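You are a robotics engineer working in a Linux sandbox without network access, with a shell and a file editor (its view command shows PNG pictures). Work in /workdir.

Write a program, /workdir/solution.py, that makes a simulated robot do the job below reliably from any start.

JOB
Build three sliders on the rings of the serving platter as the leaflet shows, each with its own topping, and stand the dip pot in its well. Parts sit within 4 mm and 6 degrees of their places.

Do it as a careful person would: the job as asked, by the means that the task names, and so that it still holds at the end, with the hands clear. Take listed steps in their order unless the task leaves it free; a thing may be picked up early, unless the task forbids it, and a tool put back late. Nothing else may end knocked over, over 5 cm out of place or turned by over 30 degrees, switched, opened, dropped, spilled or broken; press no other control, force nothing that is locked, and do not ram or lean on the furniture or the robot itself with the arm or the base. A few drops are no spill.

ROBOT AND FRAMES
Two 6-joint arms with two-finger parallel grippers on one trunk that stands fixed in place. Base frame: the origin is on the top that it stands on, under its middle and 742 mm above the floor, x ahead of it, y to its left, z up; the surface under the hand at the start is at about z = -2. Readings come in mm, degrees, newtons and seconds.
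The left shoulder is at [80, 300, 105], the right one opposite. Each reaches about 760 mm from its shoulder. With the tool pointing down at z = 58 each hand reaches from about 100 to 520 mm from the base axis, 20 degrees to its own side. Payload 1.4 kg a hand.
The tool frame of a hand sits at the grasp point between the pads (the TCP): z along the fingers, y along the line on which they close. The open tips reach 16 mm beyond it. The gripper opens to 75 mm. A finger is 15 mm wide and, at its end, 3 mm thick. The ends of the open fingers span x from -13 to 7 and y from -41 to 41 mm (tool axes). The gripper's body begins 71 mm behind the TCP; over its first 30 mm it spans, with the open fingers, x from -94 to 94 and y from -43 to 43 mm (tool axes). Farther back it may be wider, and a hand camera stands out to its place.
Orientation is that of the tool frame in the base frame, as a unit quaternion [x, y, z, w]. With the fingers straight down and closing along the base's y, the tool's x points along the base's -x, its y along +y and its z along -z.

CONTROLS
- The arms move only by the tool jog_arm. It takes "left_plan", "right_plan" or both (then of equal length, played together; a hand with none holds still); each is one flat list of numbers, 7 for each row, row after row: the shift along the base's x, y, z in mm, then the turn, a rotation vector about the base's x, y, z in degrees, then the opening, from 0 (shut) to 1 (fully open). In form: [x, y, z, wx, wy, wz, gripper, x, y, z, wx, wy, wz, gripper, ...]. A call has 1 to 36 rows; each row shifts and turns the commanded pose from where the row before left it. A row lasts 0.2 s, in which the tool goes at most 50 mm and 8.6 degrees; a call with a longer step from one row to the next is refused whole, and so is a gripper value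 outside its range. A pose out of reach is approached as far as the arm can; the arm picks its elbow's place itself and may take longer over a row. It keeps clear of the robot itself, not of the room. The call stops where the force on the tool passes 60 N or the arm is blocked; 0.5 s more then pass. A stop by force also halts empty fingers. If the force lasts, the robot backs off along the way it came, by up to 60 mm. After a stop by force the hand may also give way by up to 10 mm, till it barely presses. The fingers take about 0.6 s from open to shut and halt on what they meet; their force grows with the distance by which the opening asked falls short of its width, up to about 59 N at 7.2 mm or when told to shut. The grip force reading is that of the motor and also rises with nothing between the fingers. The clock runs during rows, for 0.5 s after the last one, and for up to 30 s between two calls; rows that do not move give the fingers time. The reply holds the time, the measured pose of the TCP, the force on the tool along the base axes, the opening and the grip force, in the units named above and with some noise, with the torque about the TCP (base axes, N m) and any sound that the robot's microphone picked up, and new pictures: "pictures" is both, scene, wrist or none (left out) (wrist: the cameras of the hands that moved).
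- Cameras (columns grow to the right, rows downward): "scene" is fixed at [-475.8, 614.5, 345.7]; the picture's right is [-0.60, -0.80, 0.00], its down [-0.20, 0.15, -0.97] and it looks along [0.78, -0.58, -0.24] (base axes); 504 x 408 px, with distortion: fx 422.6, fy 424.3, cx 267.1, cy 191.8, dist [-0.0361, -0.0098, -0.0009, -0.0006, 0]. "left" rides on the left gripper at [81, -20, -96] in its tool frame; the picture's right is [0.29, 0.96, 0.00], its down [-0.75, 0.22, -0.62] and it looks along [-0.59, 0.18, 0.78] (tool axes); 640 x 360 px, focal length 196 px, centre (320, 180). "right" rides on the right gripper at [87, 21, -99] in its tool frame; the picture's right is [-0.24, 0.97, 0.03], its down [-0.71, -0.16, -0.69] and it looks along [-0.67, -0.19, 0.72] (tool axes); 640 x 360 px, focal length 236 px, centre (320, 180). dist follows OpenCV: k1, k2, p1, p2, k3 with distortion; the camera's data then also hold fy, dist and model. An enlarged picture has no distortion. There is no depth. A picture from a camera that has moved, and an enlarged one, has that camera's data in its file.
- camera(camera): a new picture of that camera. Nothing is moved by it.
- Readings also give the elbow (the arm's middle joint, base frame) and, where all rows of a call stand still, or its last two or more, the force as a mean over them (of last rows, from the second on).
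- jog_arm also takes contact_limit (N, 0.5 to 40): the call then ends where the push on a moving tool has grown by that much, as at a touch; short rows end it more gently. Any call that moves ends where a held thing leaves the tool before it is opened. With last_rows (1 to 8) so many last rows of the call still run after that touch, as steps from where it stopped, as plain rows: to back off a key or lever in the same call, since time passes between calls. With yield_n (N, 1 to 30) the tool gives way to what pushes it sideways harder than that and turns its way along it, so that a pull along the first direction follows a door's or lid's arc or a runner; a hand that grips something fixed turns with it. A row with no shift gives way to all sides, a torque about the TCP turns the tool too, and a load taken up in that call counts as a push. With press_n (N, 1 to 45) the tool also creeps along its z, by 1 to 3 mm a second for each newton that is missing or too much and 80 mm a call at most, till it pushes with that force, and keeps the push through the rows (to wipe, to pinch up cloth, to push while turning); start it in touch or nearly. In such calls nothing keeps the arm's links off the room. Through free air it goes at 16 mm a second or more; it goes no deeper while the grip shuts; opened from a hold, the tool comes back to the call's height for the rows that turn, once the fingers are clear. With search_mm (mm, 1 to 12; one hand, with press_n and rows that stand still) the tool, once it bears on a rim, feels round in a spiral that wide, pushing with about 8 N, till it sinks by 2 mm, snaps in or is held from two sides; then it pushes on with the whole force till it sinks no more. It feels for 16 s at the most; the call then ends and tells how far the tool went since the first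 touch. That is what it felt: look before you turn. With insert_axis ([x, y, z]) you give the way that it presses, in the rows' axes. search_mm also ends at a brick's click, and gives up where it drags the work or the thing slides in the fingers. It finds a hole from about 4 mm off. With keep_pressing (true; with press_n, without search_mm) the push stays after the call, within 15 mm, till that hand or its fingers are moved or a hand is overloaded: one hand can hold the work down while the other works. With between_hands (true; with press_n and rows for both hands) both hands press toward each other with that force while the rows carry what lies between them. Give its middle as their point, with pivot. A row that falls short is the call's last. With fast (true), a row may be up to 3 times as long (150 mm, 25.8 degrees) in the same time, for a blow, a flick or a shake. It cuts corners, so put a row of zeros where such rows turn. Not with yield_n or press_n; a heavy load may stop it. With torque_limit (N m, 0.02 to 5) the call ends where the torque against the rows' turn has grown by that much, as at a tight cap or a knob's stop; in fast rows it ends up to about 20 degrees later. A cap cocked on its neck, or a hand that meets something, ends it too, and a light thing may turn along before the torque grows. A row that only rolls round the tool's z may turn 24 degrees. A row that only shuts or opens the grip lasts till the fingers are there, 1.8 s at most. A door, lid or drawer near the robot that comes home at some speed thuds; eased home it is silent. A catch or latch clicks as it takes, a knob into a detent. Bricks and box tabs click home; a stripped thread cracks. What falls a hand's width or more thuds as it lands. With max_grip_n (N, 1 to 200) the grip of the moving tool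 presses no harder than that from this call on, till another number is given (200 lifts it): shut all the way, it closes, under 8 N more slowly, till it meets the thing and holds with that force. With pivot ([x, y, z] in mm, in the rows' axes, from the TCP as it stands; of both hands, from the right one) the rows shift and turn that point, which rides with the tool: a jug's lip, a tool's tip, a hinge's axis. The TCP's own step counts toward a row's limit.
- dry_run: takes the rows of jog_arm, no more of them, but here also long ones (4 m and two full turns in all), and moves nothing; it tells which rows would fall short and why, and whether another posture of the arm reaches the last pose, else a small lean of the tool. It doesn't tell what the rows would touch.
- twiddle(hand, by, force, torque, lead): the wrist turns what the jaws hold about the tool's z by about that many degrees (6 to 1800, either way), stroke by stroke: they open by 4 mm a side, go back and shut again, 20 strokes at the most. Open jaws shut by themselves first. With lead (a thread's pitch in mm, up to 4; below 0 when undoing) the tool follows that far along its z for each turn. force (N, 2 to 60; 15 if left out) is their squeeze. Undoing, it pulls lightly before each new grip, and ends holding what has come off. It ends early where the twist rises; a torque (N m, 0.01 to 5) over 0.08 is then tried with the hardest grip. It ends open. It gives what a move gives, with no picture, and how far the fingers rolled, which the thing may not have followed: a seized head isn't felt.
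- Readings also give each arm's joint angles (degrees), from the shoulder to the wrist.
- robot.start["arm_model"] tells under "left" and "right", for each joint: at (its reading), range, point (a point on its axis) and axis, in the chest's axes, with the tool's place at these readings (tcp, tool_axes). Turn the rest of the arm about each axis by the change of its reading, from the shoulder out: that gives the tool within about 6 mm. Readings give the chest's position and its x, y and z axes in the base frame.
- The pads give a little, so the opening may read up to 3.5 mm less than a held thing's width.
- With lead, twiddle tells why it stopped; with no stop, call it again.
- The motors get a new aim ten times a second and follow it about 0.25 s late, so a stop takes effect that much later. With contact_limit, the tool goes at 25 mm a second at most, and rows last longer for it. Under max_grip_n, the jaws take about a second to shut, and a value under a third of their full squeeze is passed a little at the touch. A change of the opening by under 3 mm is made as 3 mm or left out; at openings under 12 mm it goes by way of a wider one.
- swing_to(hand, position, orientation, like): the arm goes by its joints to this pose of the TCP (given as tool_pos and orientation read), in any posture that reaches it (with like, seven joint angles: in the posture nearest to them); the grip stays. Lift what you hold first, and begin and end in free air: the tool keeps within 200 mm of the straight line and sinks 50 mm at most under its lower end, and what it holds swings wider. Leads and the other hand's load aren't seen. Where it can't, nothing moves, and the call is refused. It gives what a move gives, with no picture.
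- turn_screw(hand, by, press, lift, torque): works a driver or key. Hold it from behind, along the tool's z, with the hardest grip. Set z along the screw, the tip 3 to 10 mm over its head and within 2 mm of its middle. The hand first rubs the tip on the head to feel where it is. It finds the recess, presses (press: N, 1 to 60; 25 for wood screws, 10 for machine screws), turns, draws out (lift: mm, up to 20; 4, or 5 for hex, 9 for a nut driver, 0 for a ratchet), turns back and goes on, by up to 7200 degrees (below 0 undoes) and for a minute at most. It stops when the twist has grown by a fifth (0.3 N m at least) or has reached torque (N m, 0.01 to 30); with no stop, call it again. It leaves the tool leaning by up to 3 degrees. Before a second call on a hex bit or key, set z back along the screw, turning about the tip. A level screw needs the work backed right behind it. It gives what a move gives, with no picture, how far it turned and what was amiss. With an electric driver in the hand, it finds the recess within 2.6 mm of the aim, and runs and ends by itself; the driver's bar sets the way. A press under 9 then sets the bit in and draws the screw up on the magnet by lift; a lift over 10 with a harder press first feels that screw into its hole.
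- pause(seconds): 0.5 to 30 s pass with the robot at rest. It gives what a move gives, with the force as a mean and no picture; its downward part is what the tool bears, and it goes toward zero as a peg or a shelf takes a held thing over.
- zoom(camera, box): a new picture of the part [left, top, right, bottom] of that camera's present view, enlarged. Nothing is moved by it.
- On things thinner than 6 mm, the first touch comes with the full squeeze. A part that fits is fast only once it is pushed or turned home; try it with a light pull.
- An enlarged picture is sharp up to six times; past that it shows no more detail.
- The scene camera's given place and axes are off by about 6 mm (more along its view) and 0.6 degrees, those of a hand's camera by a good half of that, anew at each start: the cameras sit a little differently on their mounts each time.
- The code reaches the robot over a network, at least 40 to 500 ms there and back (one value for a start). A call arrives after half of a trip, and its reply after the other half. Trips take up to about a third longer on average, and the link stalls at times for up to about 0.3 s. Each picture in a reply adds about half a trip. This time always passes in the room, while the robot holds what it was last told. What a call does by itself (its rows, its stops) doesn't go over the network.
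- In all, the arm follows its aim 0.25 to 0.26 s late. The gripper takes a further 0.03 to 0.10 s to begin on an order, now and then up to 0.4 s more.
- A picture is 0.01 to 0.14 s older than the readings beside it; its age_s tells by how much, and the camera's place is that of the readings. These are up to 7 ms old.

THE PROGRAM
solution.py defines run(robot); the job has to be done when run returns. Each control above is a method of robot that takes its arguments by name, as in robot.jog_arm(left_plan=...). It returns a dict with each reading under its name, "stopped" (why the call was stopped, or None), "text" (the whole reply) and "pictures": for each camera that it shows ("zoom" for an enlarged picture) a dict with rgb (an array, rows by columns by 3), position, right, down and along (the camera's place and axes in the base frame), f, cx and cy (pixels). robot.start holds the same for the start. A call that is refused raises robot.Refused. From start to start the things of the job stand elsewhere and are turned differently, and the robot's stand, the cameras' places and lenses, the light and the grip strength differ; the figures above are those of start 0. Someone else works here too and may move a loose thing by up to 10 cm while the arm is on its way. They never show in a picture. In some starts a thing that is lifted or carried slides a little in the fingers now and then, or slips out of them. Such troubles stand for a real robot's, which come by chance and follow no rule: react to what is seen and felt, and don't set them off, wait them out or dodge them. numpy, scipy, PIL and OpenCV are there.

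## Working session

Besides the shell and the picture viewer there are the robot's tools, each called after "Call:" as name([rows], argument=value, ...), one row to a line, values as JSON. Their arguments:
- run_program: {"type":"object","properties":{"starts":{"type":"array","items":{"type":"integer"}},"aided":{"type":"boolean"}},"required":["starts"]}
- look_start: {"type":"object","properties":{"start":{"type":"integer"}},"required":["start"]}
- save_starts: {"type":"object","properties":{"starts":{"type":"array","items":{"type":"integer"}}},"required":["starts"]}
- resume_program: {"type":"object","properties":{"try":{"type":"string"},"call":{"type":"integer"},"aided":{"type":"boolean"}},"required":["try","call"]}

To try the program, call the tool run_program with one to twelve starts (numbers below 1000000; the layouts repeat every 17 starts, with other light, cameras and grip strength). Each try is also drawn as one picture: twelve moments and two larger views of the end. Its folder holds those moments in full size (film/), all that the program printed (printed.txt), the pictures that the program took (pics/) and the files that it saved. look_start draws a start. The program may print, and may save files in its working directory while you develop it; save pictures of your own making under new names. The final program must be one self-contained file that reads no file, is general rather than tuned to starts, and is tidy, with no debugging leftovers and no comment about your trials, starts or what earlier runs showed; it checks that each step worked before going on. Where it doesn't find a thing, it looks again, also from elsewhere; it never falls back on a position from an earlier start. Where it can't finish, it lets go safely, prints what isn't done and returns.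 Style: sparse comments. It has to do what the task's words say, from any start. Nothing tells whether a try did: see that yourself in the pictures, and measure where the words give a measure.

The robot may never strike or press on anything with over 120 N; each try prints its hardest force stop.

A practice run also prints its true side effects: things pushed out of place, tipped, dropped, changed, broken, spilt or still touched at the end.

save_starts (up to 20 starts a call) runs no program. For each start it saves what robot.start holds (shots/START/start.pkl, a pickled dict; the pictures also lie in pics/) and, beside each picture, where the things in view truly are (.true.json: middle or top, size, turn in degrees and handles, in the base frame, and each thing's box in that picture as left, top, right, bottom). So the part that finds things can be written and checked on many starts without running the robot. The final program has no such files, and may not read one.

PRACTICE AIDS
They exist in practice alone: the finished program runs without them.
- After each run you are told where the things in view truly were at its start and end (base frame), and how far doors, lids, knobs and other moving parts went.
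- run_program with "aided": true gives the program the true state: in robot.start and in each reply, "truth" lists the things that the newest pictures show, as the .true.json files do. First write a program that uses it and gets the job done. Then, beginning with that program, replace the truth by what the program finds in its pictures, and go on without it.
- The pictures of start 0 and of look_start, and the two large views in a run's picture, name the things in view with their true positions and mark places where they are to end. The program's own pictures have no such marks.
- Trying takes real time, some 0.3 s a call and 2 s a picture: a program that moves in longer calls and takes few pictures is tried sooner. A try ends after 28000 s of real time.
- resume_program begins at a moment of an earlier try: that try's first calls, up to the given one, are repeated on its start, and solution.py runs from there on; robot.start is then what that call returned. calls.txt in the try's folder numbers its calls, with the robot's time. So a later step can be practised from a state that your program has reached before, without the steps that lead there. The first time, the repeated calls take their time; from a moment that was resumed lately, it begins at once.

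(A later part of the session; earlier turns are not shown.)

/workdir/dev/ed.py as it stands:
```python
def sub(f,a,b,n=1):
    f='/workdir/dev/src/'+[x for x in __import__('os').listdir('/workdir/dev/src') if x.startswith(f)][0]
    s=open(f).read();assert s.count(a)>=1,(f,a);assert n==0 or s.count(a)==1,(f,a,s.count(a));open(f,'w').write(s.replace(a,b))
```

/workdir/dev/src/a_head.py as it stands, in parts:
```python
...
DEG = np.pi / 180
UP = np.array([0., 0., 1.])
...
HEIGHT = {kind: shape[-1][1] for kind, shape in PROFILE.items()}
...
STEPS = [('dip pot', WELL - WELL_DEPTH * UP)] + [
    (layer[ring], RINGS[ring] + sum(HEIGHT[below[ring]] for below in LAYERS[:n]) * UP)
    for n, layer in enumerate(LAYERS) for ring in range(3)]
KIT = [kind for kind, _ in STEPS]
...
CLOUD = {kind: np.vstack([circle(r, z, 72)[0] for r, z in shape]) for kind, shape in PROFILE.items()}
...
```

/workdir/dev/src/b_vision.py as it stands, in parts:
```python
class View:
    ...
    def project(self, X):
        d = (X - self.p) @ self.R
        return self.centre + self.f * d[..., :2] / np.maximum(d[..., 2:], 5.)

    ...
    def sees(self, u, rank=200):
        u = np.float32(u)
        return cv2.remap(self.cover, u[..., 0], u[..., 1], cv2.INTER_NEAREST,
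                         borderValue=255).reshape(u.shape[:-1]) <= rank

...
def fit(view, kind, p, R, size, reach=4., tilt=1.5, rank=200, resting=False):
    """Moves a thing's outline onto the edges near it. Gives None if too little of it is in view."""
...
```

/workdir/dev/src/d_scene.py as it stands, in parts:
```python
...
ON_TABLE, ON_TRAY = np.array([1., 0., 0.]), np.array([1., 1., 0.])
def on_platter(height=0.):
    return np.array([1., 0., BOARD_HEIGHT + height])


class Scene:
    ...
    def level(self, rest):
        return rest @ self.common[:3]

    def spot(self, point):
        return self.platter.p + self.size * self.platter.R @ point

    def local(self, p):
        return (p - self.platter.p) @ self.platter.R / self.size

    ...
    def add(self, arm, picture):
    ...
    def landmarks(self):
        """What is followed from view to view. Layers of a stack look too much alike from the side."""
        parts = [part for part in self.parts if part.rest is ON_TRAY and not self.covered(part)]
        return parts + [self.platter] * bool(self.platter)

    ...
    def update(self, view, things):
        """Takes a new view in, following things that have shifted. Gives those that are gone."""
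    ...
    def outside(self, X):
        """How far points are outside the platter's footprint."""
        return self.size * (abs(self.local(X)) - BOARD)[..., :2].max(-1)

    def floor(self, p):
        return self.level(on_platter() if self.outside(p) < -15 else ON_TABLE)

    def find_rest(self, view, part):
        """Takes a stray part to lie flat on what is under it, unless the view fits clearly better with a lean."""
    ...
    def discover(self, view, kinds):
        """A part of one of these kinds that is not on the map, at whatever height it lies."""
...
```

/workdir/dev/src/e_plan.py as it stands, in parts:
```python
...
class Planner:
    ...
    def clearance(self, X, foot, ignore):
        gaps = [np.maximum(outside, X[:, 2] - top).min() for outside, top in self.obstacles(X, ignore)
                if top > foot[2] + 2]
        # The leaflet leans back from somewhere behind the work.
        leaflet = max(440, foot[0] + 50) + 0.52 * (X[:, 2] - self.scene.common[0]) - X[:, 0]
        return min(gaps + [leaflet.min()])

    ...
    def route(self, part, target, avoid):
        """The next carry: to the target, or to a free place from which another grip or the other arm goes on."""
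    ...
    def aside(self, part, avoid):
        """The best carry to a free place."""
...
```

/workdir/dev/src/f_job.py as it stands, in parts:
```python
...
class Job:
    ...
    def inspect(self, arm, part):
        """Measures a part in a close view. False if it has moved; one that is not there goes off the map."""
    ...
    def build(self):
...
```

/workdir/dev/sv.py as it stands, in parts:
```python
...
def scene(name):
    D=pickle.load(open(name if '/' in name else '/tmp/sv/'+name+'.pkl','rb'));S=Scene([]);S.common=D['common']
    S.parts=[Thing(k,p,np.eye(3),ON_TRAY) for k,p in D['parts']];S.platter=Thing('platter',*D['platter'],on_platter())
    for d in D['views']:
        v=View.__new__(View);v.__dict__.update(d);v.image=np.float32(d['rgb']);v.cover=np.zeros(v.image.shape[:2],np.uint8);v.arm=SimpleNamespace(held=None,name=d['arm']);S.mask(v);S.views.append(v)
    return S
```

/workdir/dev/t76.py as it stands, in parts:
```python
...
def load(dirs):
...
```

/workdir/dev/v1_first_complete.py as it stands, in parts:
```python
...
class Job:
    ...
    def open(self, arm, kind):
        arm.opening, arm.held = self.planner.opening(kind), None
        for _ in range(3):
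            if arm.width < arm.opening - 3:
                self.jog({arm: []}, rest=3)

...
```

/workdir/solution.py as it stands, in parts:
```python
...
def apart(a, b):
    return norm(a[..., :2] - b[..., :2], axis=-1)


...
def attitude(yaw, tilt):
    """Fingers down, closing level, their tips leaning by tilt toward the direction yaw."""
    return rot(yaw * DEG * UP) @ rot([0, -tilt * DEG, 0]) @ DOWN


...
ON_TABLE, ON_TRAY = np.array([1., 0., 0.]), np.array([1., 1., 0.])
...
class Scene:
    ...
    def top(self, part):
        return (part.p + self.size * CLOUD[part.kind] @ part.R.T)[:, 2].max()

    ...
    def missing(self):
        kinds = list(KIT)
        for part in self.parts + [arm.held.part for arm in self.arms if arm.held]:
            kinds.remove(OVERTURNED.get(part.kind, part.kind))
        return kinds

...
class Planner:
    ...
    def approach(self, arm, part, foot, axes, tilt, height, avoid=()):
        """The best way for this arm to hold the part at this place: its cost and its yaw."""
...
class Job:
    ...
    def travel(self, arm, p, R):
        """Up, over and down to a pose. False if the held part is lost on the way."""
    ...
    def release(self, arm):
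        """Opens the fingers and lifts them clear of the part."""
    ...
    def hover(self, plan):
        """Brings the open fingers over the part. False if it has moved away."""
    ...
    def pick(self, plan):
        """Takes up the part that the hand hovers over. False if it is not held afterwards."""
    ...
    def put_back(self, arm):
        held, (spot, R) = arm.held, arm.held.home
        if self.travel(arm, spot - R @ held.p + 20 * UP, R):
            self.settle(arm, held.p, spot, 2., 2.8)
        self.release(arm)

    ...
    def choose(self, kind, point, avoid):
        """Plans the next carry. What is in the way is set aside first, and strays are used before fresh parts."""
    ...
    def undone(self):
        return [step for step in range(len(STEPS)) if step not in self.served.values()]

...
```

View /workdir/dev/m1.png

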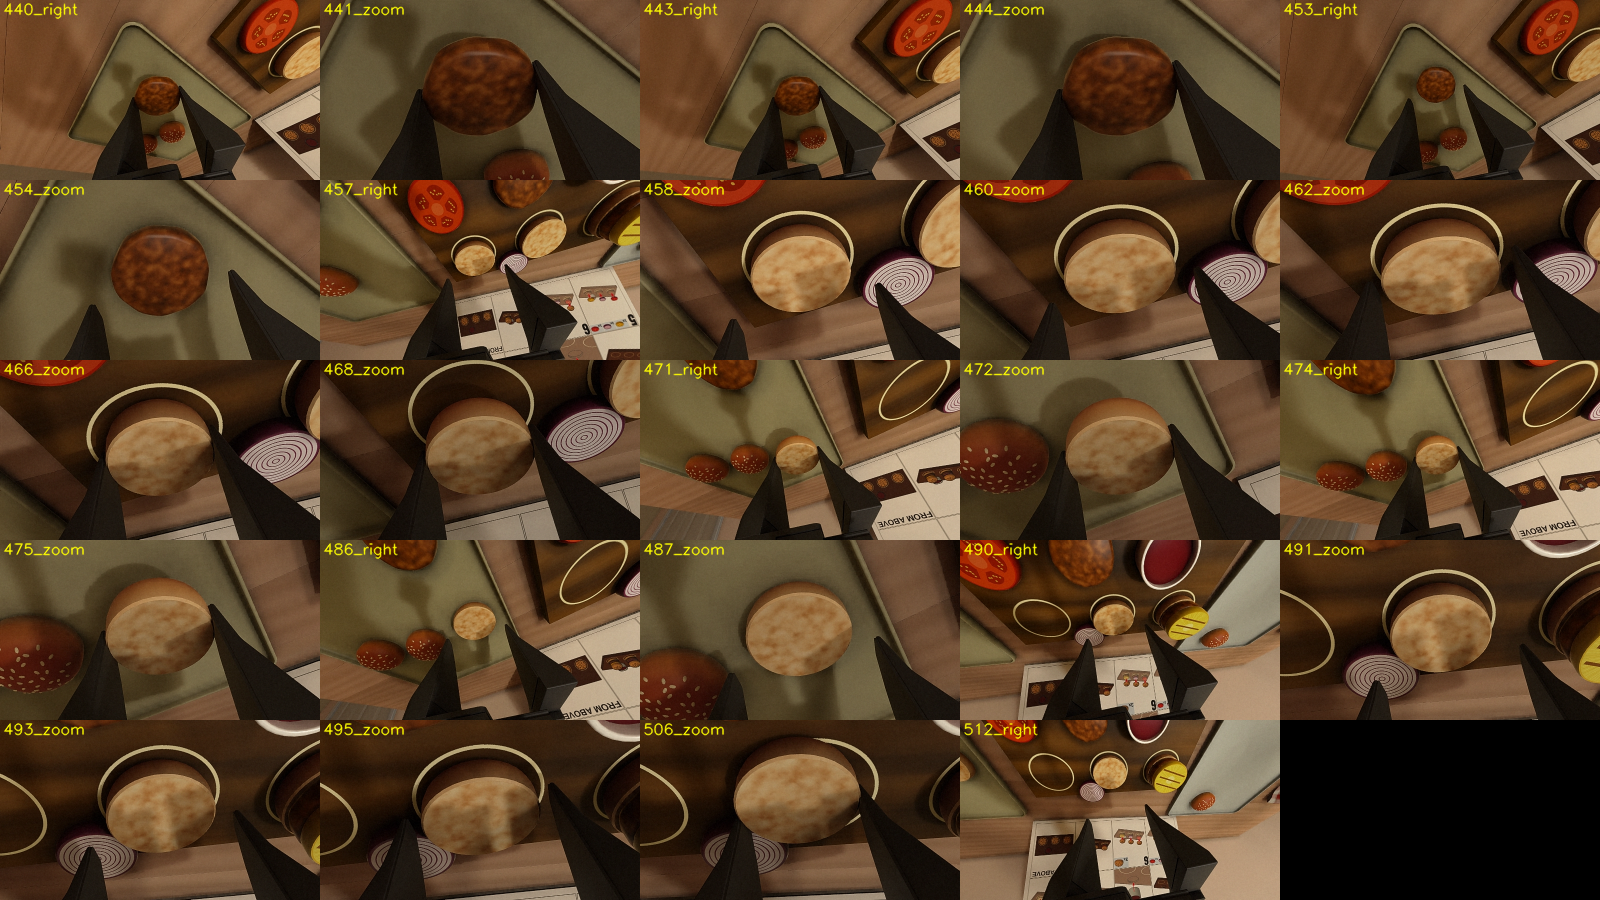

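```bash
cd /workdir && rm -rf dev/src_bak15 && cp -r dev/src dev/src_bak15 && sh dev/mk.sh && cat dev/mk.sh && cat dev/inject2.py && ls dev/*.py | wc -l
```

```text
#!/bin/sh
# mk.sh -> solution.py with debug lines and logger; mk.sh final -> clean file
cd /workdir
if [ "$1" = final ]; then cat dev/src/*.py | grep -v '#D$' > solution.py; else cat dev/src/*.py dev/logger.py > solution.py; fi
if [ "$1" = inject ]; then cat dev/inject.py >> solution.py; fi
python3 -c "import ast;ast.parse(open('solution.py').read())"

# ---- development: wedge a part on purpose (INJECT) ----
_rng, _serve, _todo = np.random.default_rng(), Job.serve, {'top bun', 'onion'}
def _drop(self, step):
    scene = self.scene
    plan = self.choose(KIT[step], STEPS[step][1], [])
    if not (self.hover(plan) and self.pick(plan)): return
    arm, held = plan.arm, plan.arm.held
    local = np.array([49 + _rng.uniform(-6, 6), -9 + _rng.uniform(-8, 4), 50.])
    spot = scene.spot(local)
    yaw = self.planner.approach(arm, plan.part, spot, np.eye(3), plan.tilt, spot[2] + 14)[1]
    print('PLAN INJECT drop', KIT[step], local, yaw)
    if yaw is None: return self.put_back(arm)
    R = attitude(yaw, plan.tilt)
    self.travel(arm, spot - R @ held.p, R)
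    self.release(arm)
def _serve2(self, step):
    if KIT[step] in _todo:
        _todo.remove(KIT[step]); _drop(self, step)
    return _serve(self, step)
Job.serve = _serve2
138
```

Call:
run_program(starts=[17003], aided=true)

```text
start 17003: the program ran to its end; ended at 557 s after 471 calls; force stops 0; side effects: none; picture: runs/060_start17003/film.png
truly, at the start (base frame, mm): serving platter middle [344.0, -207.0, 9.0], turned 95.0 degrees; bottom bun middle [262.0, -552.0, 12.0], turned 62.0 degrees; fried patty middle [375.0, 190.0, 11.0], turned -90.0 degrees; tomato slice middle [279.0, 175.0, 8.0], turned -55.0 degrees; sesame top bun middle [349.0, -613.0, 18.0], turned -92.0 degrees; bottom bun middle [265.0, 96.0, 12.0], turned 63.0 degrees; fried patty middle [376.0, 108.0, 11.0], turned -40.0 degrees; onion slice middle [263.0, -622.0, 8.0], turned -38.0 degrees; sesame top bun middle [371.0, -542.0, 18.0], turned 102.0 degrees; bottom bun middle [300.0, 19.0, 12.0], turned -160.0 degrees; fried patty middle [376.0, 26.0, 11.0], turned 10.0 degrees; pineapple slice middle [258.0, -459.0, 9.0], turned 12.0 degrees; sesame top bun middle [463.0, 64.0, 18.0], turned 68.0 degrees; dip pot middle [373.0, -454.0, 22.0], turned 25.0 degrees; napkin middle [351.0, 369.0, 25.0], its own corners [[388.0, 415.0, 0.0], [227.0, 385.0, 8.0], [383.0, 299.0, 35.0], [473.0, 325.0, 2.0]], 21% lying open; cream tray middle [348.0, -538.0, 5.0], turned -88.0 degrees
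truly, at the end (base frame, mm): serving platter middle [344.0, -207.0, 9.0], turned 95.0 degrees; bottom bun middle [385.0, -305.0, 26.0], turned 109.0 degrees; fried patty middle [369.0, -105.0, 41.0], turned -126.0 degrees; tomato slice middle [383.0, -305.0, 54.0], turned -122.0 degrees; sesame top bun middle [369.0, -103.0, 74.0], turned 7.0 degrees; bottom bun middle [369.0, -106.0, 26.0], turned 33.0 degrees; fried patty middle [378.0, -205.0, 41.0], turned -75.0 degrees; onion slice middle [376.0, -204.0, 54.0], turned 45.0 degrees; sesame top bun middle [376.0, -205.0, 73.0], turned 178.0 degrees; bottom bun middle [377.0, -205.0, 26.0], turned 164.0 degrees; fried patty middle [384.0, -305.0, 41.0], turned -56.0 degrees; pineapple slice middle [370.0, -104.0, 54.0], turned 83.0 degrees; sesame top bun middle [384.0, -305.0, 73.0], turned -63.0 degrees; dip pot middle [295.0, -160.0, 30.0], turned 81.0 degrees; napkin middle [351.0, 369.0, 25.0], its own corners [[388.0, 415.0, 0.0], [227.0, 385.0, 8.0], [383.0, 299.0, 35.0], [473.0, 325.0, 2.0]], 21% lying open; cream tray middle [348.0, -538.0, 5.0], turned -88.0 degrees
The platter is complete.
```

```bash
cd /workdir && ls runs/060_start17003; grep -n -E "PLAN|!!|found|rest |moved" runs/060_start17003/out.txt | cut -c1-200 | sed -n 8,60p
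```

```text
calls.txt
film
film.png
log.pkl
out.txt
pics
printed.txt
snap.pkl
solution.py
205:PLAN patty [ 97.4 -32.2  16. ] right [ 376.3 -103.6   33.7] tilt 0 turn 0 cost 0.0 None
232:PLAN pineapple [ 97.7 -32.2  30. ] right [ 268.6 -458.2    2.8] tilt 0 turn 0 cost 0.0 None
259:PLAN tomato [-98.2 -31.6  30. ] right [288.4 175.2   2.9] tilt 28 turn 0 cost 4.0 None
273:   !! stopped in row 15 (right hand): the held thing left the tool; the commanded pose is now the measured one []
288:PLAN onion [  0.  -32.5  30. ] right [ 273.9 -620.8    2.8] tilt 0 turn -10 cost 0.1 None
315:PLAN top bun [ 98.2 -32.7  41. ] right [ 359.1 -612.2    2.8] tilt 10 turn -20 cost 0.7 None
344:PLAN top bun [  0.2 -31.7  40. ] right [ 381.4 -540.8    3.1] tilt 10 turn -20 cost 0.7 None
371:PLAN top bun [-98.2 -30.8  40. ] left [472.6  64.5   3.3] tilt 28 turn 0 cost 13.4 [116.  45.   0.]
397:PLAN top bun [-98.2 -30.8  40. ] right [297.7 -92.8  17.7] tilt 0 turn 80 cost 3.2 None
```

```bash
cd /workdir && sed -n 60,200p dev/src/a_head.py | head -80; grep -n -A22 "^def confirmed\|^def likeness\|^def fit_leaning" dev/src/b_vision.py | cut -c1-170; cat dev/env.py; cat dev/logger.py | head -60
```

```text
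# The platter's frame lies in the middle of its top.
BOARD, BOARD_HEIGHT = np.array([150., 80., 0.]), 18.
RINGS, RING_RADIUS = np.array([[-98., -32, 0], [0, -32, 0], [98, -32, 0]]), 33.3
WELL, WELL_RADIUS, WELL_DEPTH = np.array([49., 45, 0]), 24.5, 6.

# The leaflet: the pot first, then these layers, each listed from the ring farthest from the well.
LAYERS = [['bottom bun'] * 3, ['patty'] * 3, ['tomato', 'onion', 'pineapple'], ['top bun'] * 3]
STEPS = [('dip pot', WELL - WELL_DEPTH * UP)] + [
    (layer[ring], RINGS[ring] + sum(HEIGHT[below[ring]] for below in LAYERS[:n]) * UP)
    for n, layer in enumerate(LAYERS) for ring in range(3)]
KIT = [kind for kind, _ in STEPS]

# Sections of a finger in the tool frame: z, least x, greatest x, thickness.
FINGER = [(16, -7, 4.3, 2.6), (-8, -27, 3.3, 8), (-20, -38, 5, 13), (-40, -70, 8, 20), (-50, -95, 9, 23),
          (-62, -95, 9, 25)]
PAD, TIPS = 0.7, np.array([0., 0., 16.])


def rot(v):
    return cv2.Rodrigues(np.array(v, float))[0]


def rotvec(R):
    return cv2.Rodrigues(np.array(R, float))[0][:, 0]


def skew(v):
    return np.array([[0, -v[2], v[1]], [v[2], 0, -v[0]], [-v[1], v[0], 0]])


def lever(v):
    """Maps a small shift and turn at one point to those at a point v away."""
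    M = np.eye(6)
    M[:3, 3:] = -skew(v)
    return M


def twice(R):
    M = np.zeros((6, 6))
    M[:3, :3] = M[3:, 3:] = R
    return M


def lean(axis):
    """The least rotation that takes the vertical to this axis."""
    v = np.cross(UP, axis)
    return rot(v / (norm(v) + 1e-12) * np.arctan2(norm(v), axis[2]))


def apart(a, b):
    return norm(a[..., :2] - b[..., :2], axis=-1)


def circle(radius, z, n):
    a = (np.arange(n) + 0.5) * 2 * np.pi / n
    e = np.column_stack([np.cos(a), np.sin(a), 0 * a])
    return e * radius + z * UP, np.cross(UP, e)


def either_way_up(kinds):
    return kinds + [name for name, kind in OVERTURNED.items() if kind in kinds]


def finger(width, side):
    return np.array([[[x, side * (width / 2 + PAD + y), z] for x, y in ((a, 0), (b, 0), (b, t), (a, t))]
                     for z, a, b, t in FINGER])


CLOUD = {kind: np.vstack([circle(r, z, 72)[0] for r, z in shape]) for kind, shape in PROFILE.items()}


class Unfinished(Exception):
    pass


174:def fit_leaning(view, kind, p, R, size, rank=200):
175-    """The best fit for a part that may lean, begun from several leans about its top."""
176-    turns = [rot(np.array([x, y, 0]) * 9 * DEG) for x, y in ((0, 0), (1, 0), (-1, 0), (0, 1), (0, -1))]
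177-    top = size * HEIGHT[kind] * R[:, 2]
178-    fits = [fit(view, kind, p + top - turn @ top, turn @ R, size, 8., 10., rank) for turn in turns]
179-    return max(filter(None, fits), key=lambda found: found.evidence, default=None)
180-
181-
182-def fit_widely(view, kind, p, R, size, rank=200):
183-    """The best fit for a thing that may be some centimetres to any side."""
184-    axes = R if kind == 'platter' else lean(p - view.p)
185-    fits = [fit(view, kind, p + axes @ [x, y, 0], R, size, 14., 6., rank) for x, y in product((-25, 0, 25), repeat=2)]
186-    return max(filter(None, fits), key=lambda found: found.evidence, default=None)
187-
188-
189-def appearance(view, found, rank=200):
190-    """The colour of a part's top and of its light and dark specks. None if too little of it is in view."""
191-    radii = np.arange(3, 20, 2.)
192-    z = {'dip pot': 32 + 0 * radii, 'top bun': 28 - radii ** 2 / 85}.get(found.kind, HEIGHT[found.kind] + 0 * radii)
193-    P = np.vstack([circle(r, h, int(3 * r))[0] for r, h in zip(radii, z)])
194-    u = view.project(found.p + found.size * P @ found.R.T)
195-    u = u[view.sees(u, rank)]
196-    if len(u) < 120:
--
212:def likeness(view, found, rank=200):
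213-    """Between 0 and 1: how well outline and colours agree with the kind that was fitted."""
214-    if found is None:
215-        return 0.
216-    shape = np.clip((found.match - 0.4) / 0.45, 0, 1)
217-    if found.kind == 'platter':
218-        return shape
219-
220-    def band(radius, z):
221-        u = view.project(found.p + found.size * circle(radius, z, 48)[0] @ found.R.T)
222-        return np.median(tones(view.sample(u[None])[0]), 0)
223-
224-    if found.kind == 'ring':
225-        return shape * (norm(band(18, 0) - band(41, 0)) < 0.4)
226-    if found.kind == 'dip pot':
227-        shape *= np.clip((band(8, 32)[1] - band(25, 33)[1]) / 0.45, 0.1, 1)
228-    return shape / (1 + (oddity(view, found, rank) / 4.2) ** 6)
229-
230-
231:def confirmed(view, found, rank=200):
232-    """Whether a thing is where it was expected. Unlike likeness(), this puts up with shadow and glare."""
233-    if found is None or found.match < 0.55:
234-        return False
235-    return found.kind == 'platter' or (found.match > 0.85 and found.shown > 0.6) or oddity(view, found, rank) < 5.5
236-
237-
238-def find_tip(view, edges, X):
239-    """Slides the outline of a finger's end onto a map of edge directions. Gives the tip's pixel and a score."""
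240-    u, points, expected = view.project(X), [], []
241-    hull = cv2.convexHull(np.float32(u), returnPoints=False)[:, 0]
242-    for a, b in zip(hull, np.roll(hull, -1)):
243-        if min(a, b) < 4:
244-            d = u[b] - u[a]
245-            count, angle = 16 if max(a, b) > 3 else int(norm(d) / 2) + 4, 2 * np.arctan2(-d[0], d[1])
246-            points += [u[a] + (i + 0.5) / count * d for i in range(count)]
247-            expected += [(np.cos(angle), np.sin(angle))] * count
248-    best = np.zeros(2)
249-    for t in (np.arange(-48., 49), np.linspace(-1, 1, 17)):
250-        shifts = best + np.stack(np.meshgrid(t, t), -1).reshape(-1, 2)
251-        score = (view.sample(np.array(points) + shifts[:, None], edges) * expected).sum(2).mean(1)
252-        best = shifts[score.argmax()]
253-    return view.project(X[:4].mean(0)) + best, score.max()
import sys,glob,time;sys.path.insert(0,'/workdir/dev')
from load import *; from mont import mont
for f in sorted(glob.glob('/workdir/dev/src/*.py')):exec(compile(open(f).read(),f,'exec'))
np.set_printoptions(precision=2,suppress=True,linewidth=200)
def dots(im,U,col,k=1,r=12):
    for u in U: cv2.circle(im,tuple(map(int,np.clip(((u+.5)*k-.5)*16,-1e6,1e6))),r,col,-1,cv2.LINE_AA,4)
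def show(v,k=1,g=.7): return cv2.resize(np.uint8(255*(v.image[...,::-1]/255)**g),None,fx=k,fy=k,interpolation=cv2.INTER_CUBIC)
def drawfit(im,f,k=1):dots(im,f.points[f.on_edge],(0,255,0),k);dots(im,f.points[~f.on_edge],(0,0,255),k)
def label(im,u,t):cv2.putText(im,t,(int(u[0])-20,int(u[1])),0,.4,(255,255,0),1,cv2.LINE_AA)
def snaps(d,f=None):
    L=pickle.load(open(d+'/log.pkl','rb'));SN=pickle.load(open(f or d+'/snap.pkl','rb'))
    F={c:sorted(glob.glob(f'{d}/pics/*_{c}.png'),key=lambda f:int(os.path.basename(f).split('_')[0])) for c in('left','right','scene','zoom')}
    for n,kw,r in L:
        for c,p in r['pictures'].items():p['file']=F[c].pop(0) if F[c] else None
    for sn in SN:
        (c,p),=L[sn['call']][2]['pictures'].items();sn['pic']=p;sn['zoom']=c=='zoom';sn['file']=p['file'];sn['truth']=L[sn['call']][2].get('truth')
    return {sn['n']:sn for sn in SN}
def restore(sn):
    v=View({**sn['pic'],'rgb':cv2.imread(sn['file'])[...,::-1]});S=Scene([]);S.common=sn['common']
    for k in('p','R','hand_p','hand_R','width'):setattr(v,k,sn[k])
    h=sn['held'];v.arm=SimpleNamespace(held=h and SimpleNamespace(part=Thing(h[0],None,None,None),p=h[1],R=h[2],size=h[3]))
    S.parts=[Thing(*t[:4]) for t in sn['parts']];S.platter=Thing('platter',*sn['platter'],on_platter());S.mask(v);return S,v
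def overlay(sn,k=1):
    S,v=restore(sn);im=show(v,k);h=v.arm.held
    for kind,p,R,s,rank in [(t.kind,t.p,t.R,S.size,v.rank.get(t,0)) for t in S.parts+[S.platter] if t is S.platter or not S.covered(t)]+([(h.part.kind,v.hand_p+v.hand_R@h.p,v.hand_R@h.R,h.size,200)] if h else []):
        f=fit(v,kind,p,R,s,8.,1.5,rank)
        if f and norm(p-v.p)<400:
            drawfit(im,f,k);label(im,f.points.mean(0)*k,f'{kind[:3]} m{f.match:.2f} s{f.shown:.2f} L{likeness(v,f,rank):.2f}')
    label(im,(25,12),str(sn['n']));return im
def light(d):
    L=pickle.load(open(d+'/log.pkl','rb'))
    for p in L[0][2]['pictures'].values():p['rgb']=np.zeros((2,2,3))
    return L


# ---- development logger ----
import pickle as _pk, traceback as _tb
_LOG = []
np.set_printoptions(precision=1, suppress=True, linewidth=200)
_run = run
class _Spy:
    def __init__(s, r):
        s._r = r; s.start = r.start; s.Refused = r.Refused; s._keep('start', {}, r.start)
    def _keep(s, n, kw, r):
        d = dict(r); d['pictures'] = {c: {a: b for a, b in p.items() if a != 'rgb'} for c, p in r.get('pictures', {}).items()}
        _LOG.append((n, kw, d))
    def __getattr__(s, n):
        f = getattr(s._r, n)
        def g(**kw):
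            try: r = f(**kw)
            except s.Refused as e:
                _LOG.append((n, kw, {'refused': str(e), 'pictures': {}})); raise
            s._keep(n, kw, r); return r
        return g
_SNAP = []
_update = Scene.update
def _upd(self, view, things):
    pre = (view.p, view.R, [(t.kind, t.p, t.R) for t in self.parts])
    r = _update(self, view, things); h = view.arm.held
    _SNAP.append(dict(n=len(self.views), call=len(_LOG) - 1, arm=view.arm.name, p=view.p, R=view.R, hand_p=view.hand_p, hand_R=view.hand_R, width=view.width, common=self.common.copy(), pre=pre,
        parts=[(t.kind, t.p, t.R, t.rest, t in view.seen) for t in self.parts], platter=(self.platter.p, self.platter.R), held=h and (h.part.kind, h.p, h.R, h.size)))
    return r
Scene.update = _upd
def run(robot):
    import contextlib
    with open('out.txt', 'w') as f, contextlib.redirect_stdout(f):
        try: _run(_Spy(robot))
        except Exception: print(_tb.format_exc())
    _pk.dump(_SNAP, open('snap.pkl', 'wb'))
    _pk.dump(_LOG, open('log.pkl', 'wb'))
    print([l for l in open('out.txt').read().split('\n') if l[:1] not in (' ', '')][-1][:120])
```

```bash
cd /workdir && sh dev/mk.sh final && cmp solution.py dev/final_v4.py && echo restored; cat dev/src/c_arm.py; cat runs/059_start17003/pics/358_right.json; echo; cat runs/059_start17003/pics/355_zoom.json; echo; cat dev/load.py | head -30
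```

```text
restored
class Arm:
    """Kinematics of one arm, its latest readings, and the errors that separate them from its real pose."""

    # Expected errors: joint zeros, joint gains, sag with reach, base shift and turn, tool shift and turn.
    SPREAD = np.r_[np.array([.7, .9, .7, 2.5, 2.5, 2.5, .15, .3, .3, .3, .5, .15, .3, .3]) * DEG,
                   9, 7, 4, np.array([.6, .9, .3]) * DEG, 1, 1, 1, np.full(3, .4 * DEG)]

    def __init__(self, name, start):
        model, chest, real = start['arm_model'][name], np.array(start['chest position']), [0, 1, 3, 4, 5, 6]
        self.name, self.side = name, 1 if name == 'left' else -1
        self.limits = ((np.array(model['range']) - np.array(model['at'])[:, None]) * DEG)[real]
        self.points = np.array(model['point'])[real] + chest
        self.axes = np.array([a / norm(a) for a in np.array(model['axis'])[real]])
        self.tcp, self.tool = model['tcp'] + chest, rot(rotvec(np.array(model['tool_axes']).T))
        self.base = self.points[0] * [1, 1, 0]
        self.wrist = self.points[5] + self.axes[5] * ((self.points[4] - self.points[5]) @ self.axes[5])
        self.errors, self.slack = np.zeros(len(self.SPREAD)), np.zeros(6)
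        self.opening, self.held, self.last_view = 75., None, None
        self.read(start)
        view = View(start['pictures'][name])
        self.stated_eye, self.eye_axes = (view.p - self.p) @ self.R, self.R.T @ view.R
        self.eye = self.stated_eye

    def read(self, reply):
        self.p = np.array(reply[self.name + '_tool_pos'], float)
        self.R = Rotation.from_quat(reply[self.name + '_orientation']).as_matrix()
        self.width, self.squeeze = reply[self.name + '_grip_width'], reply[self.name + '_gripper_force']

    def joints(self, p, R):
        """Joint angles, counted from those at the start, and how many degrees they stay within their limits."""
        turn = R @ self.tool.T
        wrist, rest = p + turn @ (self.wrist - self.tcp) - self.base, self.wrist - self.base
        swing = np.arctan2(wrist[1], wrist[0]) - np.arctan2(rest[1], rest[0])
        back, across = rot(-swing * UP), self.axes[1]
        plane = np.cross(across, UP) - 1j * UP
        roll_axis = back @ turn @ self.axes[5]
        yaw = np.arcsin(self.axes[5] @ across) - np.arcsin(np.clip(roll_axis @ across, -1, 1))
        pitch = np.angle((roll_axis @ plane) / (self.axes[5] @ plane))
        roll = rotvec((rot(pitch * across) @ rot(yaw * self.axes[4])).T @ back @ turn) @ self.axes[5]
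        upper, fore, hand = np.diff([*self.points[1:4], self.wrist], axis=0) @ plane
        span = (back @ wrist + self.base - self.points[1]) @ plane - hand * np.exp(1j * pitch)
        cosine = (abs(span) ** 2 - abs(upper) ** 2 - abs(fore) ** 2) / (2 * abs(upper * fore))
        bend = np.arccos(np.clip(cosine, -1, 1))
        elbow = bend - np.angle(fore / upper)
        shoulder = np.angle(span / (upper + fore * np.exp(1j * elbow)))
        q = np.array([swing * self.axes[0, 2], shoulder, elbow, pitch - shoulder - elbow, yaw, roll])
        read_and_true = np.array([q, q + self.errors[:6]])
        margin = np.minimum(read_and_true - self.limits[:, 0], self.limits[:, 1] - read_and_true).min()
        return q, min(margin, bend - 22 * DEG) / DEG

    def locate(self, q, slack):
        """The hand's true pose at these joint angles, and how it depends on the errors."""
        e = self.errors
        blend = np.hstack([np.eye(6), np.diag(q), q[1] * np.eye(6)[:, 2:4]])
        R = rot(e[17:20])
        t = self.base + e[14:17] - R @ self.base
        points, axes = [], []
        for point, axis, angle in zip(self.points, self.axes, q + blend @ e[:14]):
            points.append(R @ point + t)
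            axes.append(R @ axis)
            R = R @ rot(angle * axis)
            t = points[-1] - R @ point
        p, R = R @ (self.tcp + self.tool @ e[20:23]) + t, R @ self.tool @ rot(e[23:26])
        by_joint = np.vstack([np.cross(axes, p - points).T, np.transpose(axes)])
        return p + slack[:3], rot(slack[3:]) @ R, np.hstack([by_joint @ blend, lever(p - self.base), twice(R)])

    def pose(self):
        return self.locate(self.joints(self.p, self.R)[0], self.slack)[:2]

    def reading_for(self, p, R):
        """What the arm reads when the hand truly is at this pose, and the joints' margin there."""
        read_p, read_R = p, R
        for _ in range(4):
            q, margin = self.joints(read_p, read_R)
            true_p, true_R, _ = self.locate(q, self.slack)
            read_p, read_R = read_p + p - true_p, R @ true_R.T @ read_R
        return read_p, read_R, margin

    def reading_within_reach(self, p, R):
        """The reading for this pose, with the fingers leaning outward as far as the joints need it."""
        axis = rot(self.bearing(p) * DEG * UP) @ [0, -DEG, 0]
        readings = (self.reading_for(p, rot(tilt * axis) @ R) for tilt in range(0, 25, 2))
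        return next((reading for reading in readings if reading[2] > 1), self.reading_for(p, R))[:2]

    def nudge(self, shift):
        """A row that shifts the hand and leaves the wrist joints, which have the most play, as they are."""
        J = self.locate(self.joints(self.p, self.R)[0], self.slack)[2][:, :3]
        # The stretched arm sinks as it draws in.
        reach = apart(self.p, self.base)
        shift = shift + max(reach - apart(self.p + shift, self.base), 0) * max(reach - 260, 0) / 300 * UP
        return np.r_[shift, J[3:] @ solve(J[:3], shift) / DEG]

    def bearing(self, p):
        return np.arctan2(p[1] - self.base[1], p[0] - self.base[0]) / DEG

    def station(self, outward, reach, z, tilt=0):
        bearing = self.side * outward
        return self.base + rot(bearing * DEG * UP) @ [reach, 0, z], attitude(bearing, tilt)


def attitude(yaw, tilt):
    """Fingers down, closing level, their tips leaning by tilt toward the direction yaw."""
    return rot(yaw * DEG * UP) @ rot([0, -tilt * DEG, 0]) @ DOWN


{"position": [323.6, -169.4, 196.0], "right": [0.6594, 0.7425, 0.1182], "down": [0.353, -0.4446, 0.8233], "along": [0.6638, -0.5011, -0.5553], "f": 215.2, "cx": 320.0, "cy": 180.0, "age_s": 0.016}
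{"position": [323.9, -168.9, 103.1], "right": [0.6598, 0.7421, 0.1184], "down": [0.3518, -0.4443, 0.8239], "along": [0.664, -0.502, -0.5542], "f": 538.0, "cx": 337.5, "cy": 180.0, "age_s": 0.03}
import pickle,glob,cv2,numpy as np,os
def load(d):
    L=pickle.load(open(d+'/log.pkl','rb'))
    F={c:sorted(glob.glob(f'{d}/pics/*_{c}.png'),key=lambda f:int(os.path.basename(f).split('_')[0])) for c in('left','right','scene','zoom')}
    for n,kw,r in L:
        for c,p in r['pictures'].items():
            p['file']=F[c].pop(0);p['rgb']=cv2.imread(p['file'])[...,::-1].copy()
    assert not any(F.values())
    return L
def views(L):
    """hand-camera views with the last readings and accumulated truth"""
    last=None;out=[]
    for n,kw,r in L:
        if 'time' in r:last=r
        for c,p in r['pictures'].items():
            h=kw['camera'] if c=='zoom' else c
            out.append(dict(hand=h,pic=p,read=last,truth=r.get('truth'),zoom=c=='zoom',call=n))
    return out
DATA=sorted(glob.glob('/workdir/runs/00[78]_start*'))
```

```bash
cd /workdir && grep -l "class Fake\|class Replay\|class Rep" dev/*.py; ls dev | grep -v "^t[0-9]" | tr '\n' ' '; cat dev/ed.py
```

```text
base.py calls.py ed.py env.py ev.py final_v1.py final_v2.py final_v3.py final_v4.py fr.py hl.sh inject.py inject2.py inject3.py inject_drag.py inject_edge.py inject_flip0.py inject_old.py kin.py lay0.pkl lay1.pkl lay10.pkl lay11.pkl lay12.pkl lay14.pkl lay15.pkl lay16.pkl lay2.pkl lay3.pkl lay4.pkl lay5.pkl lay6.pkl lay7.pkl lay8.pkl lay9.pkl lg.sh load.py logger.py m1.png m2.png mk.sh mont.py mv.py ov.py pl.py pl2.py pl3.py pl4.py pl5.py pm.py poses0.pkl poses1.pkl probe.py probe_fric.py probe_near.py probe_pass.py probe_soft.py replay.py seg.sh src src_bak1 src_bak10 src_bak11 src_bak12 src_bak13 src_bak14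 src_bak15 src_bak2 src_bak3 src_bak4 src_bak5 src_bak6 src_bak7 src_bak8 src_bak9 survey.py sv.py sv2.sh tips.py tr.py truth.py v1_first_complete.py vis.py def sub(f,a,b,n=1):
    f='/workdir/dev/src/'+[x for x in __import__('os').listdir('/workdir/dev/src') if x.startswith(f)][0]
    s=open(f).read();assert s.count(a)>=1,(f,a);assert n==0 or s.count(a)==1,(f,a,s.count(a));open(f,'w').write(s.replace(a,b))
```

```bash
cd /workdir && cat dev/replay.py; cat dev/inject_edge.py; sed -n 284,300p runs/060_start17003/out.txt | cut -c1-160
```

```text
import sys,os,pickle;sys.path.insert(0,'/workdir/dev')
from load import load
d=os.path.abspath(sys.argv[1]);L=load(d)
class R:
    class Refused(Exception):pass
    start=L[0][2];i=0
    def __getattr__(s,n):
        def f(**kw):
            s.i+=1;assert L[s.i][0]==n,(s.i,n,L[s.i][0]);return L[s.i][2]
        return f
src=open('/workdir/solution.py').read();os.makedirs('/tmp/rp',exist_ok=True);os.chdir('/tmp/rp');exec(src);run(R())


# ---- development: provoked faults ----
_rng = np.random.default_rng()
_put, _jog, _S = Job.put, Job.jog, dict(drop=False, drops=0)
def _put2(self, plan, point):
    _S['drop'] = point[2] > 10 and plan.stop is None and plan.part.rest is ON_TRAY and _S['drops'] < 4 and _rng.random() < 0.45
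    return _put(self, plan, point)
def _jog2(self, steps, rest=1, **options):
    (arm, rows), = list(steps.items())[:1]
    if _S['drop'] and arm.held and rows and norm(np.sum(rows, 0)[:2]) > 80:
        _S['drop'] = False; _S['drops'] += 1
        left = norm((np.sum(rows, 0) - np.cumsum(rows, 0))[:, :2], axis=1); k = abs(left - _rng.uniform(25, 65)).argmin()
        reply = _jog(self, {arm: rows[:k + 1]}, 1)
        arm.opening = 75.; _jog(self, {arm: []}, 3); arm.opening = 0.; _jog(self, {arm: []}, 16)
        print('   !! INJECT drop at', arm.pose()[0], (arm.pose()[0] - self.scene.platter.p) @ self.scene.platter.R, left[k])
        return {**reply, 'stopped': 'the held thing left the tool'}
    return _jog(self, steps, rest, **options)
Job.put, Job.jog = _put2, _jog2
   look 138 ['pla'] absent [] [ 0.1  0.2 -0.1] 1.0228
   inspect 139 tomato True [-2.1 -0.3 -0. ] [ 0.2  0.2 -0.2]
   drift [-0.  -0.2 -0. ] 2.1
   placed tomato (array([-0.3,  2.4,  0. ]), array([-0.1,  0.1]))
PLAN onion [  0.  -32.5  30. ] right [ 273.9 -620.8    2.8] tilt 0 turn -10 cost 0.1 None
      travel [ 273.1 -619.    87.8] [-1.6 -0.   2.8] 61.6
      travel [ 273.1 -619.    57.3] [-0.5  0.9  0. ] 61.6
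   look 141 ['top', 'oni', 'top'] absent [] [-0.1 -0.1 -0.2] 1.0227
   inspect 142 onion True [ 0.  -0.3 -0. ] [-0.1 -0.  -0.2]
   inspect 143 onion True [ 0.2 -0.1 -0. ] [-0.3  0.  -0.1]
      settle [-0.3 -0.1  5.9]
   inspect 144 onion True [ 0.1  0.  -0. ] [-0.2 -0.1  0. ]
      settle [-0.4  0.5  5.4]
      settle [ 1.1 -0.1  1. ]
   width onion -0.6
   held [-2.   0.5 18.4] raw [-0.1  0.1  0.1] along -0.0 [ 0. -0.  0.] 50.1
   held [-2.   0.5 18.4] raw [ 0.1  0.  -0.1] along 0.0 [ 0. -0.  0.] 50.1
```

```bash
cd /workdir && export OMP_NUM_THREADS=1 OPENBLAS_NUM_THREADS=1 && cat > dev/t200.py <<'E'
from env import *
import io,contextlib
L=load('/workdir/runs/060_start17003')
class Rb:
    class Refused(Exception):pass
    start=L[0][2];i=0
    def __getattr__(s,n):
        def f(**kw):
            s.i+=1;assert L[s.i][0]==n,(s.i,n,L[s.i][0]);return L[s.i][2]
        return f
class Stop(Exception):pass
_s=Job.serve
def s2(self,step):
    if KIT[step]=='onion':raise Stop
    return _s(self,step)
Job.serve=s2
job=Job(Rb())
try:
    with contextlib.redirect_stdout(io.StringIO()):job.build()
except Stop:pass
job.robot=None
for v in job.scene.views:v.image=v.cover=None
pickle.dump(job,open('/workdir/dev/job17003.pkl','wb'));print('ok')
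E
cd dev && time python3 t200.py
```

```text
ok
real	0m40.277s
user	0m39.852s
sys	0m0.219s
```

```bash
cd /workdir && export OMP_NUM_THREADS=1 OPENBLAS_NUM_THREADS=1 && cat > dev/t201.py <<'E'
from env import *
import json
job=pickle.load(open('/workdir/dev/job17003.pkl','rb'));scene=job.scene;arm=job.arms[1]
def pic(n):
    f='/workdir/runs/059_start17003/pics/'+n
    p=json.load(open(f+'.json'));p['rgb']=cv2.imread(f+'.png')[...,::-1].copy();return p
onion=[p for p in scene.parts if p.kind=='onion'][0];scene.parts.remove(onion);arm.width=62
def see(n):
    arm.last_view=None;v=scene.add(arm,pic(n));scene.update(v,scene.landmarks());return v
def report(part):
    pl=job.planner.route(part,scene.spot(STEPS[8][1]),[]);a=job.planner.aside(part,[])
    print('   at',part.p,scene.local(part.p),part.R[:,2],'route',pl.cost,getattr(pl,'yaw',0),getattr(pl,'tilt',0),'aside',a.cost)
print(scene.platter.p)
for n in '345_right','358_right','512_right':
    v=see(n);f=scene.discover(v,['onion']);scene.parts.append(f);print(n);report(f);scene.parts.remove(f)
v=see('345_right');f=scene.discover(v,['onion']);scene.parts.append(f)
see('349_right')
for n in '350_zoom','352_zoom','355_zoom':
    if n!='350_zoom':arm.last_view=None
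    v=scene.add(arm,pic(n))
    if f.rest is None:scene.find_rest(v,f)
    ab=scene.update(v,[f]);x=fit(v,'onion',f.p,f.R,scene.size,8.,.3,v.rank[f],True);print(n,f in v.seen,ab,x and (x.shown,x.match));report(f)
E
cd dev && time python3 t201.py
```

```text
[ 353.61 -206.96   17.39]
345_right
   at [ 428.98 -244.1    12.36] [-42.23 -70.44  -4.92] [-0.03  0.02  1.  ] route 39.764857214446316 -21.372437631238903 10 aside 40.9682991497716
358_right
   at [ 436.73 -251.5     2.55] [-50.09 -77.37 -14.64] [ 0.1  -0.06  0.99] route inf 0 0 aside inf
512_right
   at [ 428.29 -238.38   16.85] [-36.63 -70.2   -0.71] [ 0.01 -0.01  1.  ] route 8.580305710662302 -30.48886449636654 20 aside 9.79379651624122
   rest [ 1.  0. 18.] (np.float64(1.0), array([-1.29,  0.17, -1.02])) (np.float64(0.98), array([ 8.6 , -7.25, -7.74]), array([ 5.65, -3.55]))
350_zoom True [] (np.float64(0.5955882352941176), np.float64(1.0))
   at [ 425.55 -243.09   17.57] [-40.91 -67.1    0.01] [0. 0. 1.] route 14.347230619597688 98.86119223933001 28 aside 15.50560231034591
352_zoom True [] (np.float64(0.5147058823529411), np.float64(1.0))
   at [ 425.56 -243.02   17.55] [-40.84 -67.11   0.01] [ 0. -0.  1.] route 14.350963933427082 98.87172336159135 28 aside 15.509370198537763
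355_zoom False [] (np.float64(0.4338235294117647), np.float64(0.9830508474576272))
   at [ 425.56 -243.02   17.55] [-40.84 -67.11   0.01] [ 0. -0.  1.] route 14.350990152258767 98.8717027936787 28 aside 15.50939640735557
real	1m4.750s
user	1m4.128s
sys	0m0.588s
```

```bash
cd /workdir && export OMP_NUM_THREADS=1 OPENBLAS_NUM_THREADS=1 && grep -n "floor(" dev/src/*.py && grep -n -A8 "def sees" dev/src/b_vision.py && python3 - <<'E'
import sys;sys.path.insert(0,'/workdir/dev')
from ed import sub
sub('d','''    def floor(self, p):
        return self.level(on_platter() if self.outside(p) < -15 else ON_TABLE)
''','''    def floor(self, p, margin):
        return self.level(on_platter() if self.outside(p) < margin else ON_TABLE)

    def hidden(self, view, part):
        return view.sees(view.project(part.p + self.size * CLOUD[part.kind] @ part.R.T), view.rank[part]).mean() < 0.65
''')
sub('d',"return found.p[2] < self.floor(found.p) - 11","return found.p[2] < self.floor(found.p, -15) - 11")
sub('d','''                    ray = found.p - view.p
                    p = view.p + ray * min(1, (self.floor(found.p) - view.p[2]) / ray[2])
''','''                    # A part at the platter's edge can be lower than its top only if it leans.
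                    ray, margin = found.p - view.p, 12 if found.R[2, 2] > np.cos(12 * DEG) else -15
                    p = view.p + ray * min(1, (self.floor(found.p, margin) - view.p[2]) / ray[2])
''')
sub('f','def inspect(self, arm, part):','def inspect(self, arm, part, again=False):')
sub('f','''        if part not in view.seen:
            scene.parts.remove(part)
''','''        if part not in view.seen:
            if again and scene.hidden(view, part):
                print('   !! hidden')  #D
                return True
            scene.parts.remove(part)
''')
sub('f','if not self.inspect(arm, part):','if not self.inspect(arm, part, again=True):',0)
sub('e','''                options.append((cost, bearing + turn, p, R))
''','''                sight = np.linspace(foot + HEIGHT[part.kind] * axes[:, 2], p + R @ arm.eye + 20 * UP, 16)
                options.append((cost + 15 * (self.clearance(sight, foot, part) < 0), bearing + turn, p, R))
''')
E
sed -i "s/print(n,f in v.seen,ab,/print(n,f in v.seen,scene.hidden(v,f),ab,/" dev/t201.py; cd dev && time python3 t201.py
```

```text
dev/src/d_scene.py:389:    def floor(self, p):
dev/src/d_scene.py:429:        return found.p[2] < self.floor(found.p) - 11
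dev/src/d_scene.py:440:                    p = view.p + ray * min(1, (self.floor(found.p) - view.p[2]) / ray[2])
20:    def sees(self, u, rank=200):
21-        u = np.float32(u)
22-        return cv2.remap(self.cover, u[..., 0], u[..., 1], cv2.INTER_NEAREST,
23-                         borderValue=255).reshape(u.shape[:-1]) <= rank
24-
25-    def hide(self, X, rank):
26-        if ((X - self.p) @ self.R[:, 2]).min() > 10:
27-            hull = cv2.convexHull(np.int32(np.rint(self.project(X))))
28-            cv2.fillConvexPoly(self.cover, hull, rank)
[ 353.61 -206.96   17.39]
345_right
   at [ 426.1  -244.04   17.4 ] [-41.93 -67.63   0.01] [-0.03  0.02  1.  ] route 11.379204010848785 -1.2956715178217717 0 aside 12.662435450679336
358_right
   at [ 428.33 -245.07   17.53] [-43.15 -69.69   0.01] [ 0.1  -0.06  0.99] route 10.725428824992987 -81.50474363059594 20 aside 11.919675415455167
512_right
   at [ 427.76 -238.3    17.59] [-36.51 -69.7    0.01] [ 0.01 -0.01  1.  ] route 9.182266127164056 -30.463284850649522 20 aside 10.391054093704833
   rest [ 1.  0. 18.] (np.float64(1.0), array([ 0.69,  0.13, -1.02])) (np.float64(0.99), array([ 0.55,  0.21, -0.87]), array([ 0.8 , -0.38]))
350_zoom True True [] (np.float64(0.5955882352941176), np.float64(1.0))
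   at [ 425.54 -243.09   17.57] [-40.91 -67.1    0.01] [0. 0. 1.] route 14.344427872376414 98.86158909711956 28 aside 15.50277763159377
352_zoom True True [] (np.float64(0.5147058823529411), np.float64(1.0))
   at [ 425.56 -243.02   17.55] [-40.84 -67.11   0.01] [ 0. -0.  1.] route 14.352562369878655 98.87208333821108 28 aside 15.510950215037877
355_zoom False True [] (np.float64(0.4338235294117647), np.float64(0.9830508474576272))
   at [ 425.56 -243.02   17.55] [-40.84 -67.11   0.01] [ 0. -0.  1.] route 14.352588508568086 98.87206281399845 28 aside 15.510976343941662
real	1m7.605s
user	1m6.864s
sys	0m0.720s
```

```bash
cd /workdir && cat > dev/inject4.py <<'E'


# ---- development: drop parts behind and between the stacks (INJECT) ----
_rng, _serve, _count = np.random.default_rng(), Job.serve, set()
def _drop(self, step):
    scene = self.scene
    plan = self.choose(KIT[step], STEPS[step][1], [])
    if plan.part.rest is not ON_TRAY or not (self.hover(plan) and self.pick(plan)): return
    arm, held = plan.arm, plan.arm.held
    for _ in range(8):
        local = np.array([_rng.choice([-49, 49]) + _rng.uniform(-14, 14), _rng.uniform(-84, -62), 50.])
        spot = scene.spot(local)
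        yaw = self.planner.approach(arm, plan.part, spot, np.eye(3), plan.tilt, spot[2] + 14)[1]
        if yaw is not None and all(apart(spot, t.p) > 60 or scene.top(t) < spot[2] - 3 for t in scene.parts): break
        yaw = None
    print('PLAN INJECT drop', KIT[step], local, yaw)
    if yaw is None: return self.put_back(arm)
    R = attitude(yaw, plan.tilt)
    self.travel(arm, spot - R @ held.p, R)
    self.release(arm)
def _serve2(self, step):
    n = len(self.undone())
    if n in (4, 3) and n not in _count and not self.scene.missing():
        _count.add(n); _drop(self, step)
    return _serve(self, step)
Job.serve = _serve2
E
sh dev/mk.sh && cat dev/inject4.py >> solution.py
```

```text
(no output)
```

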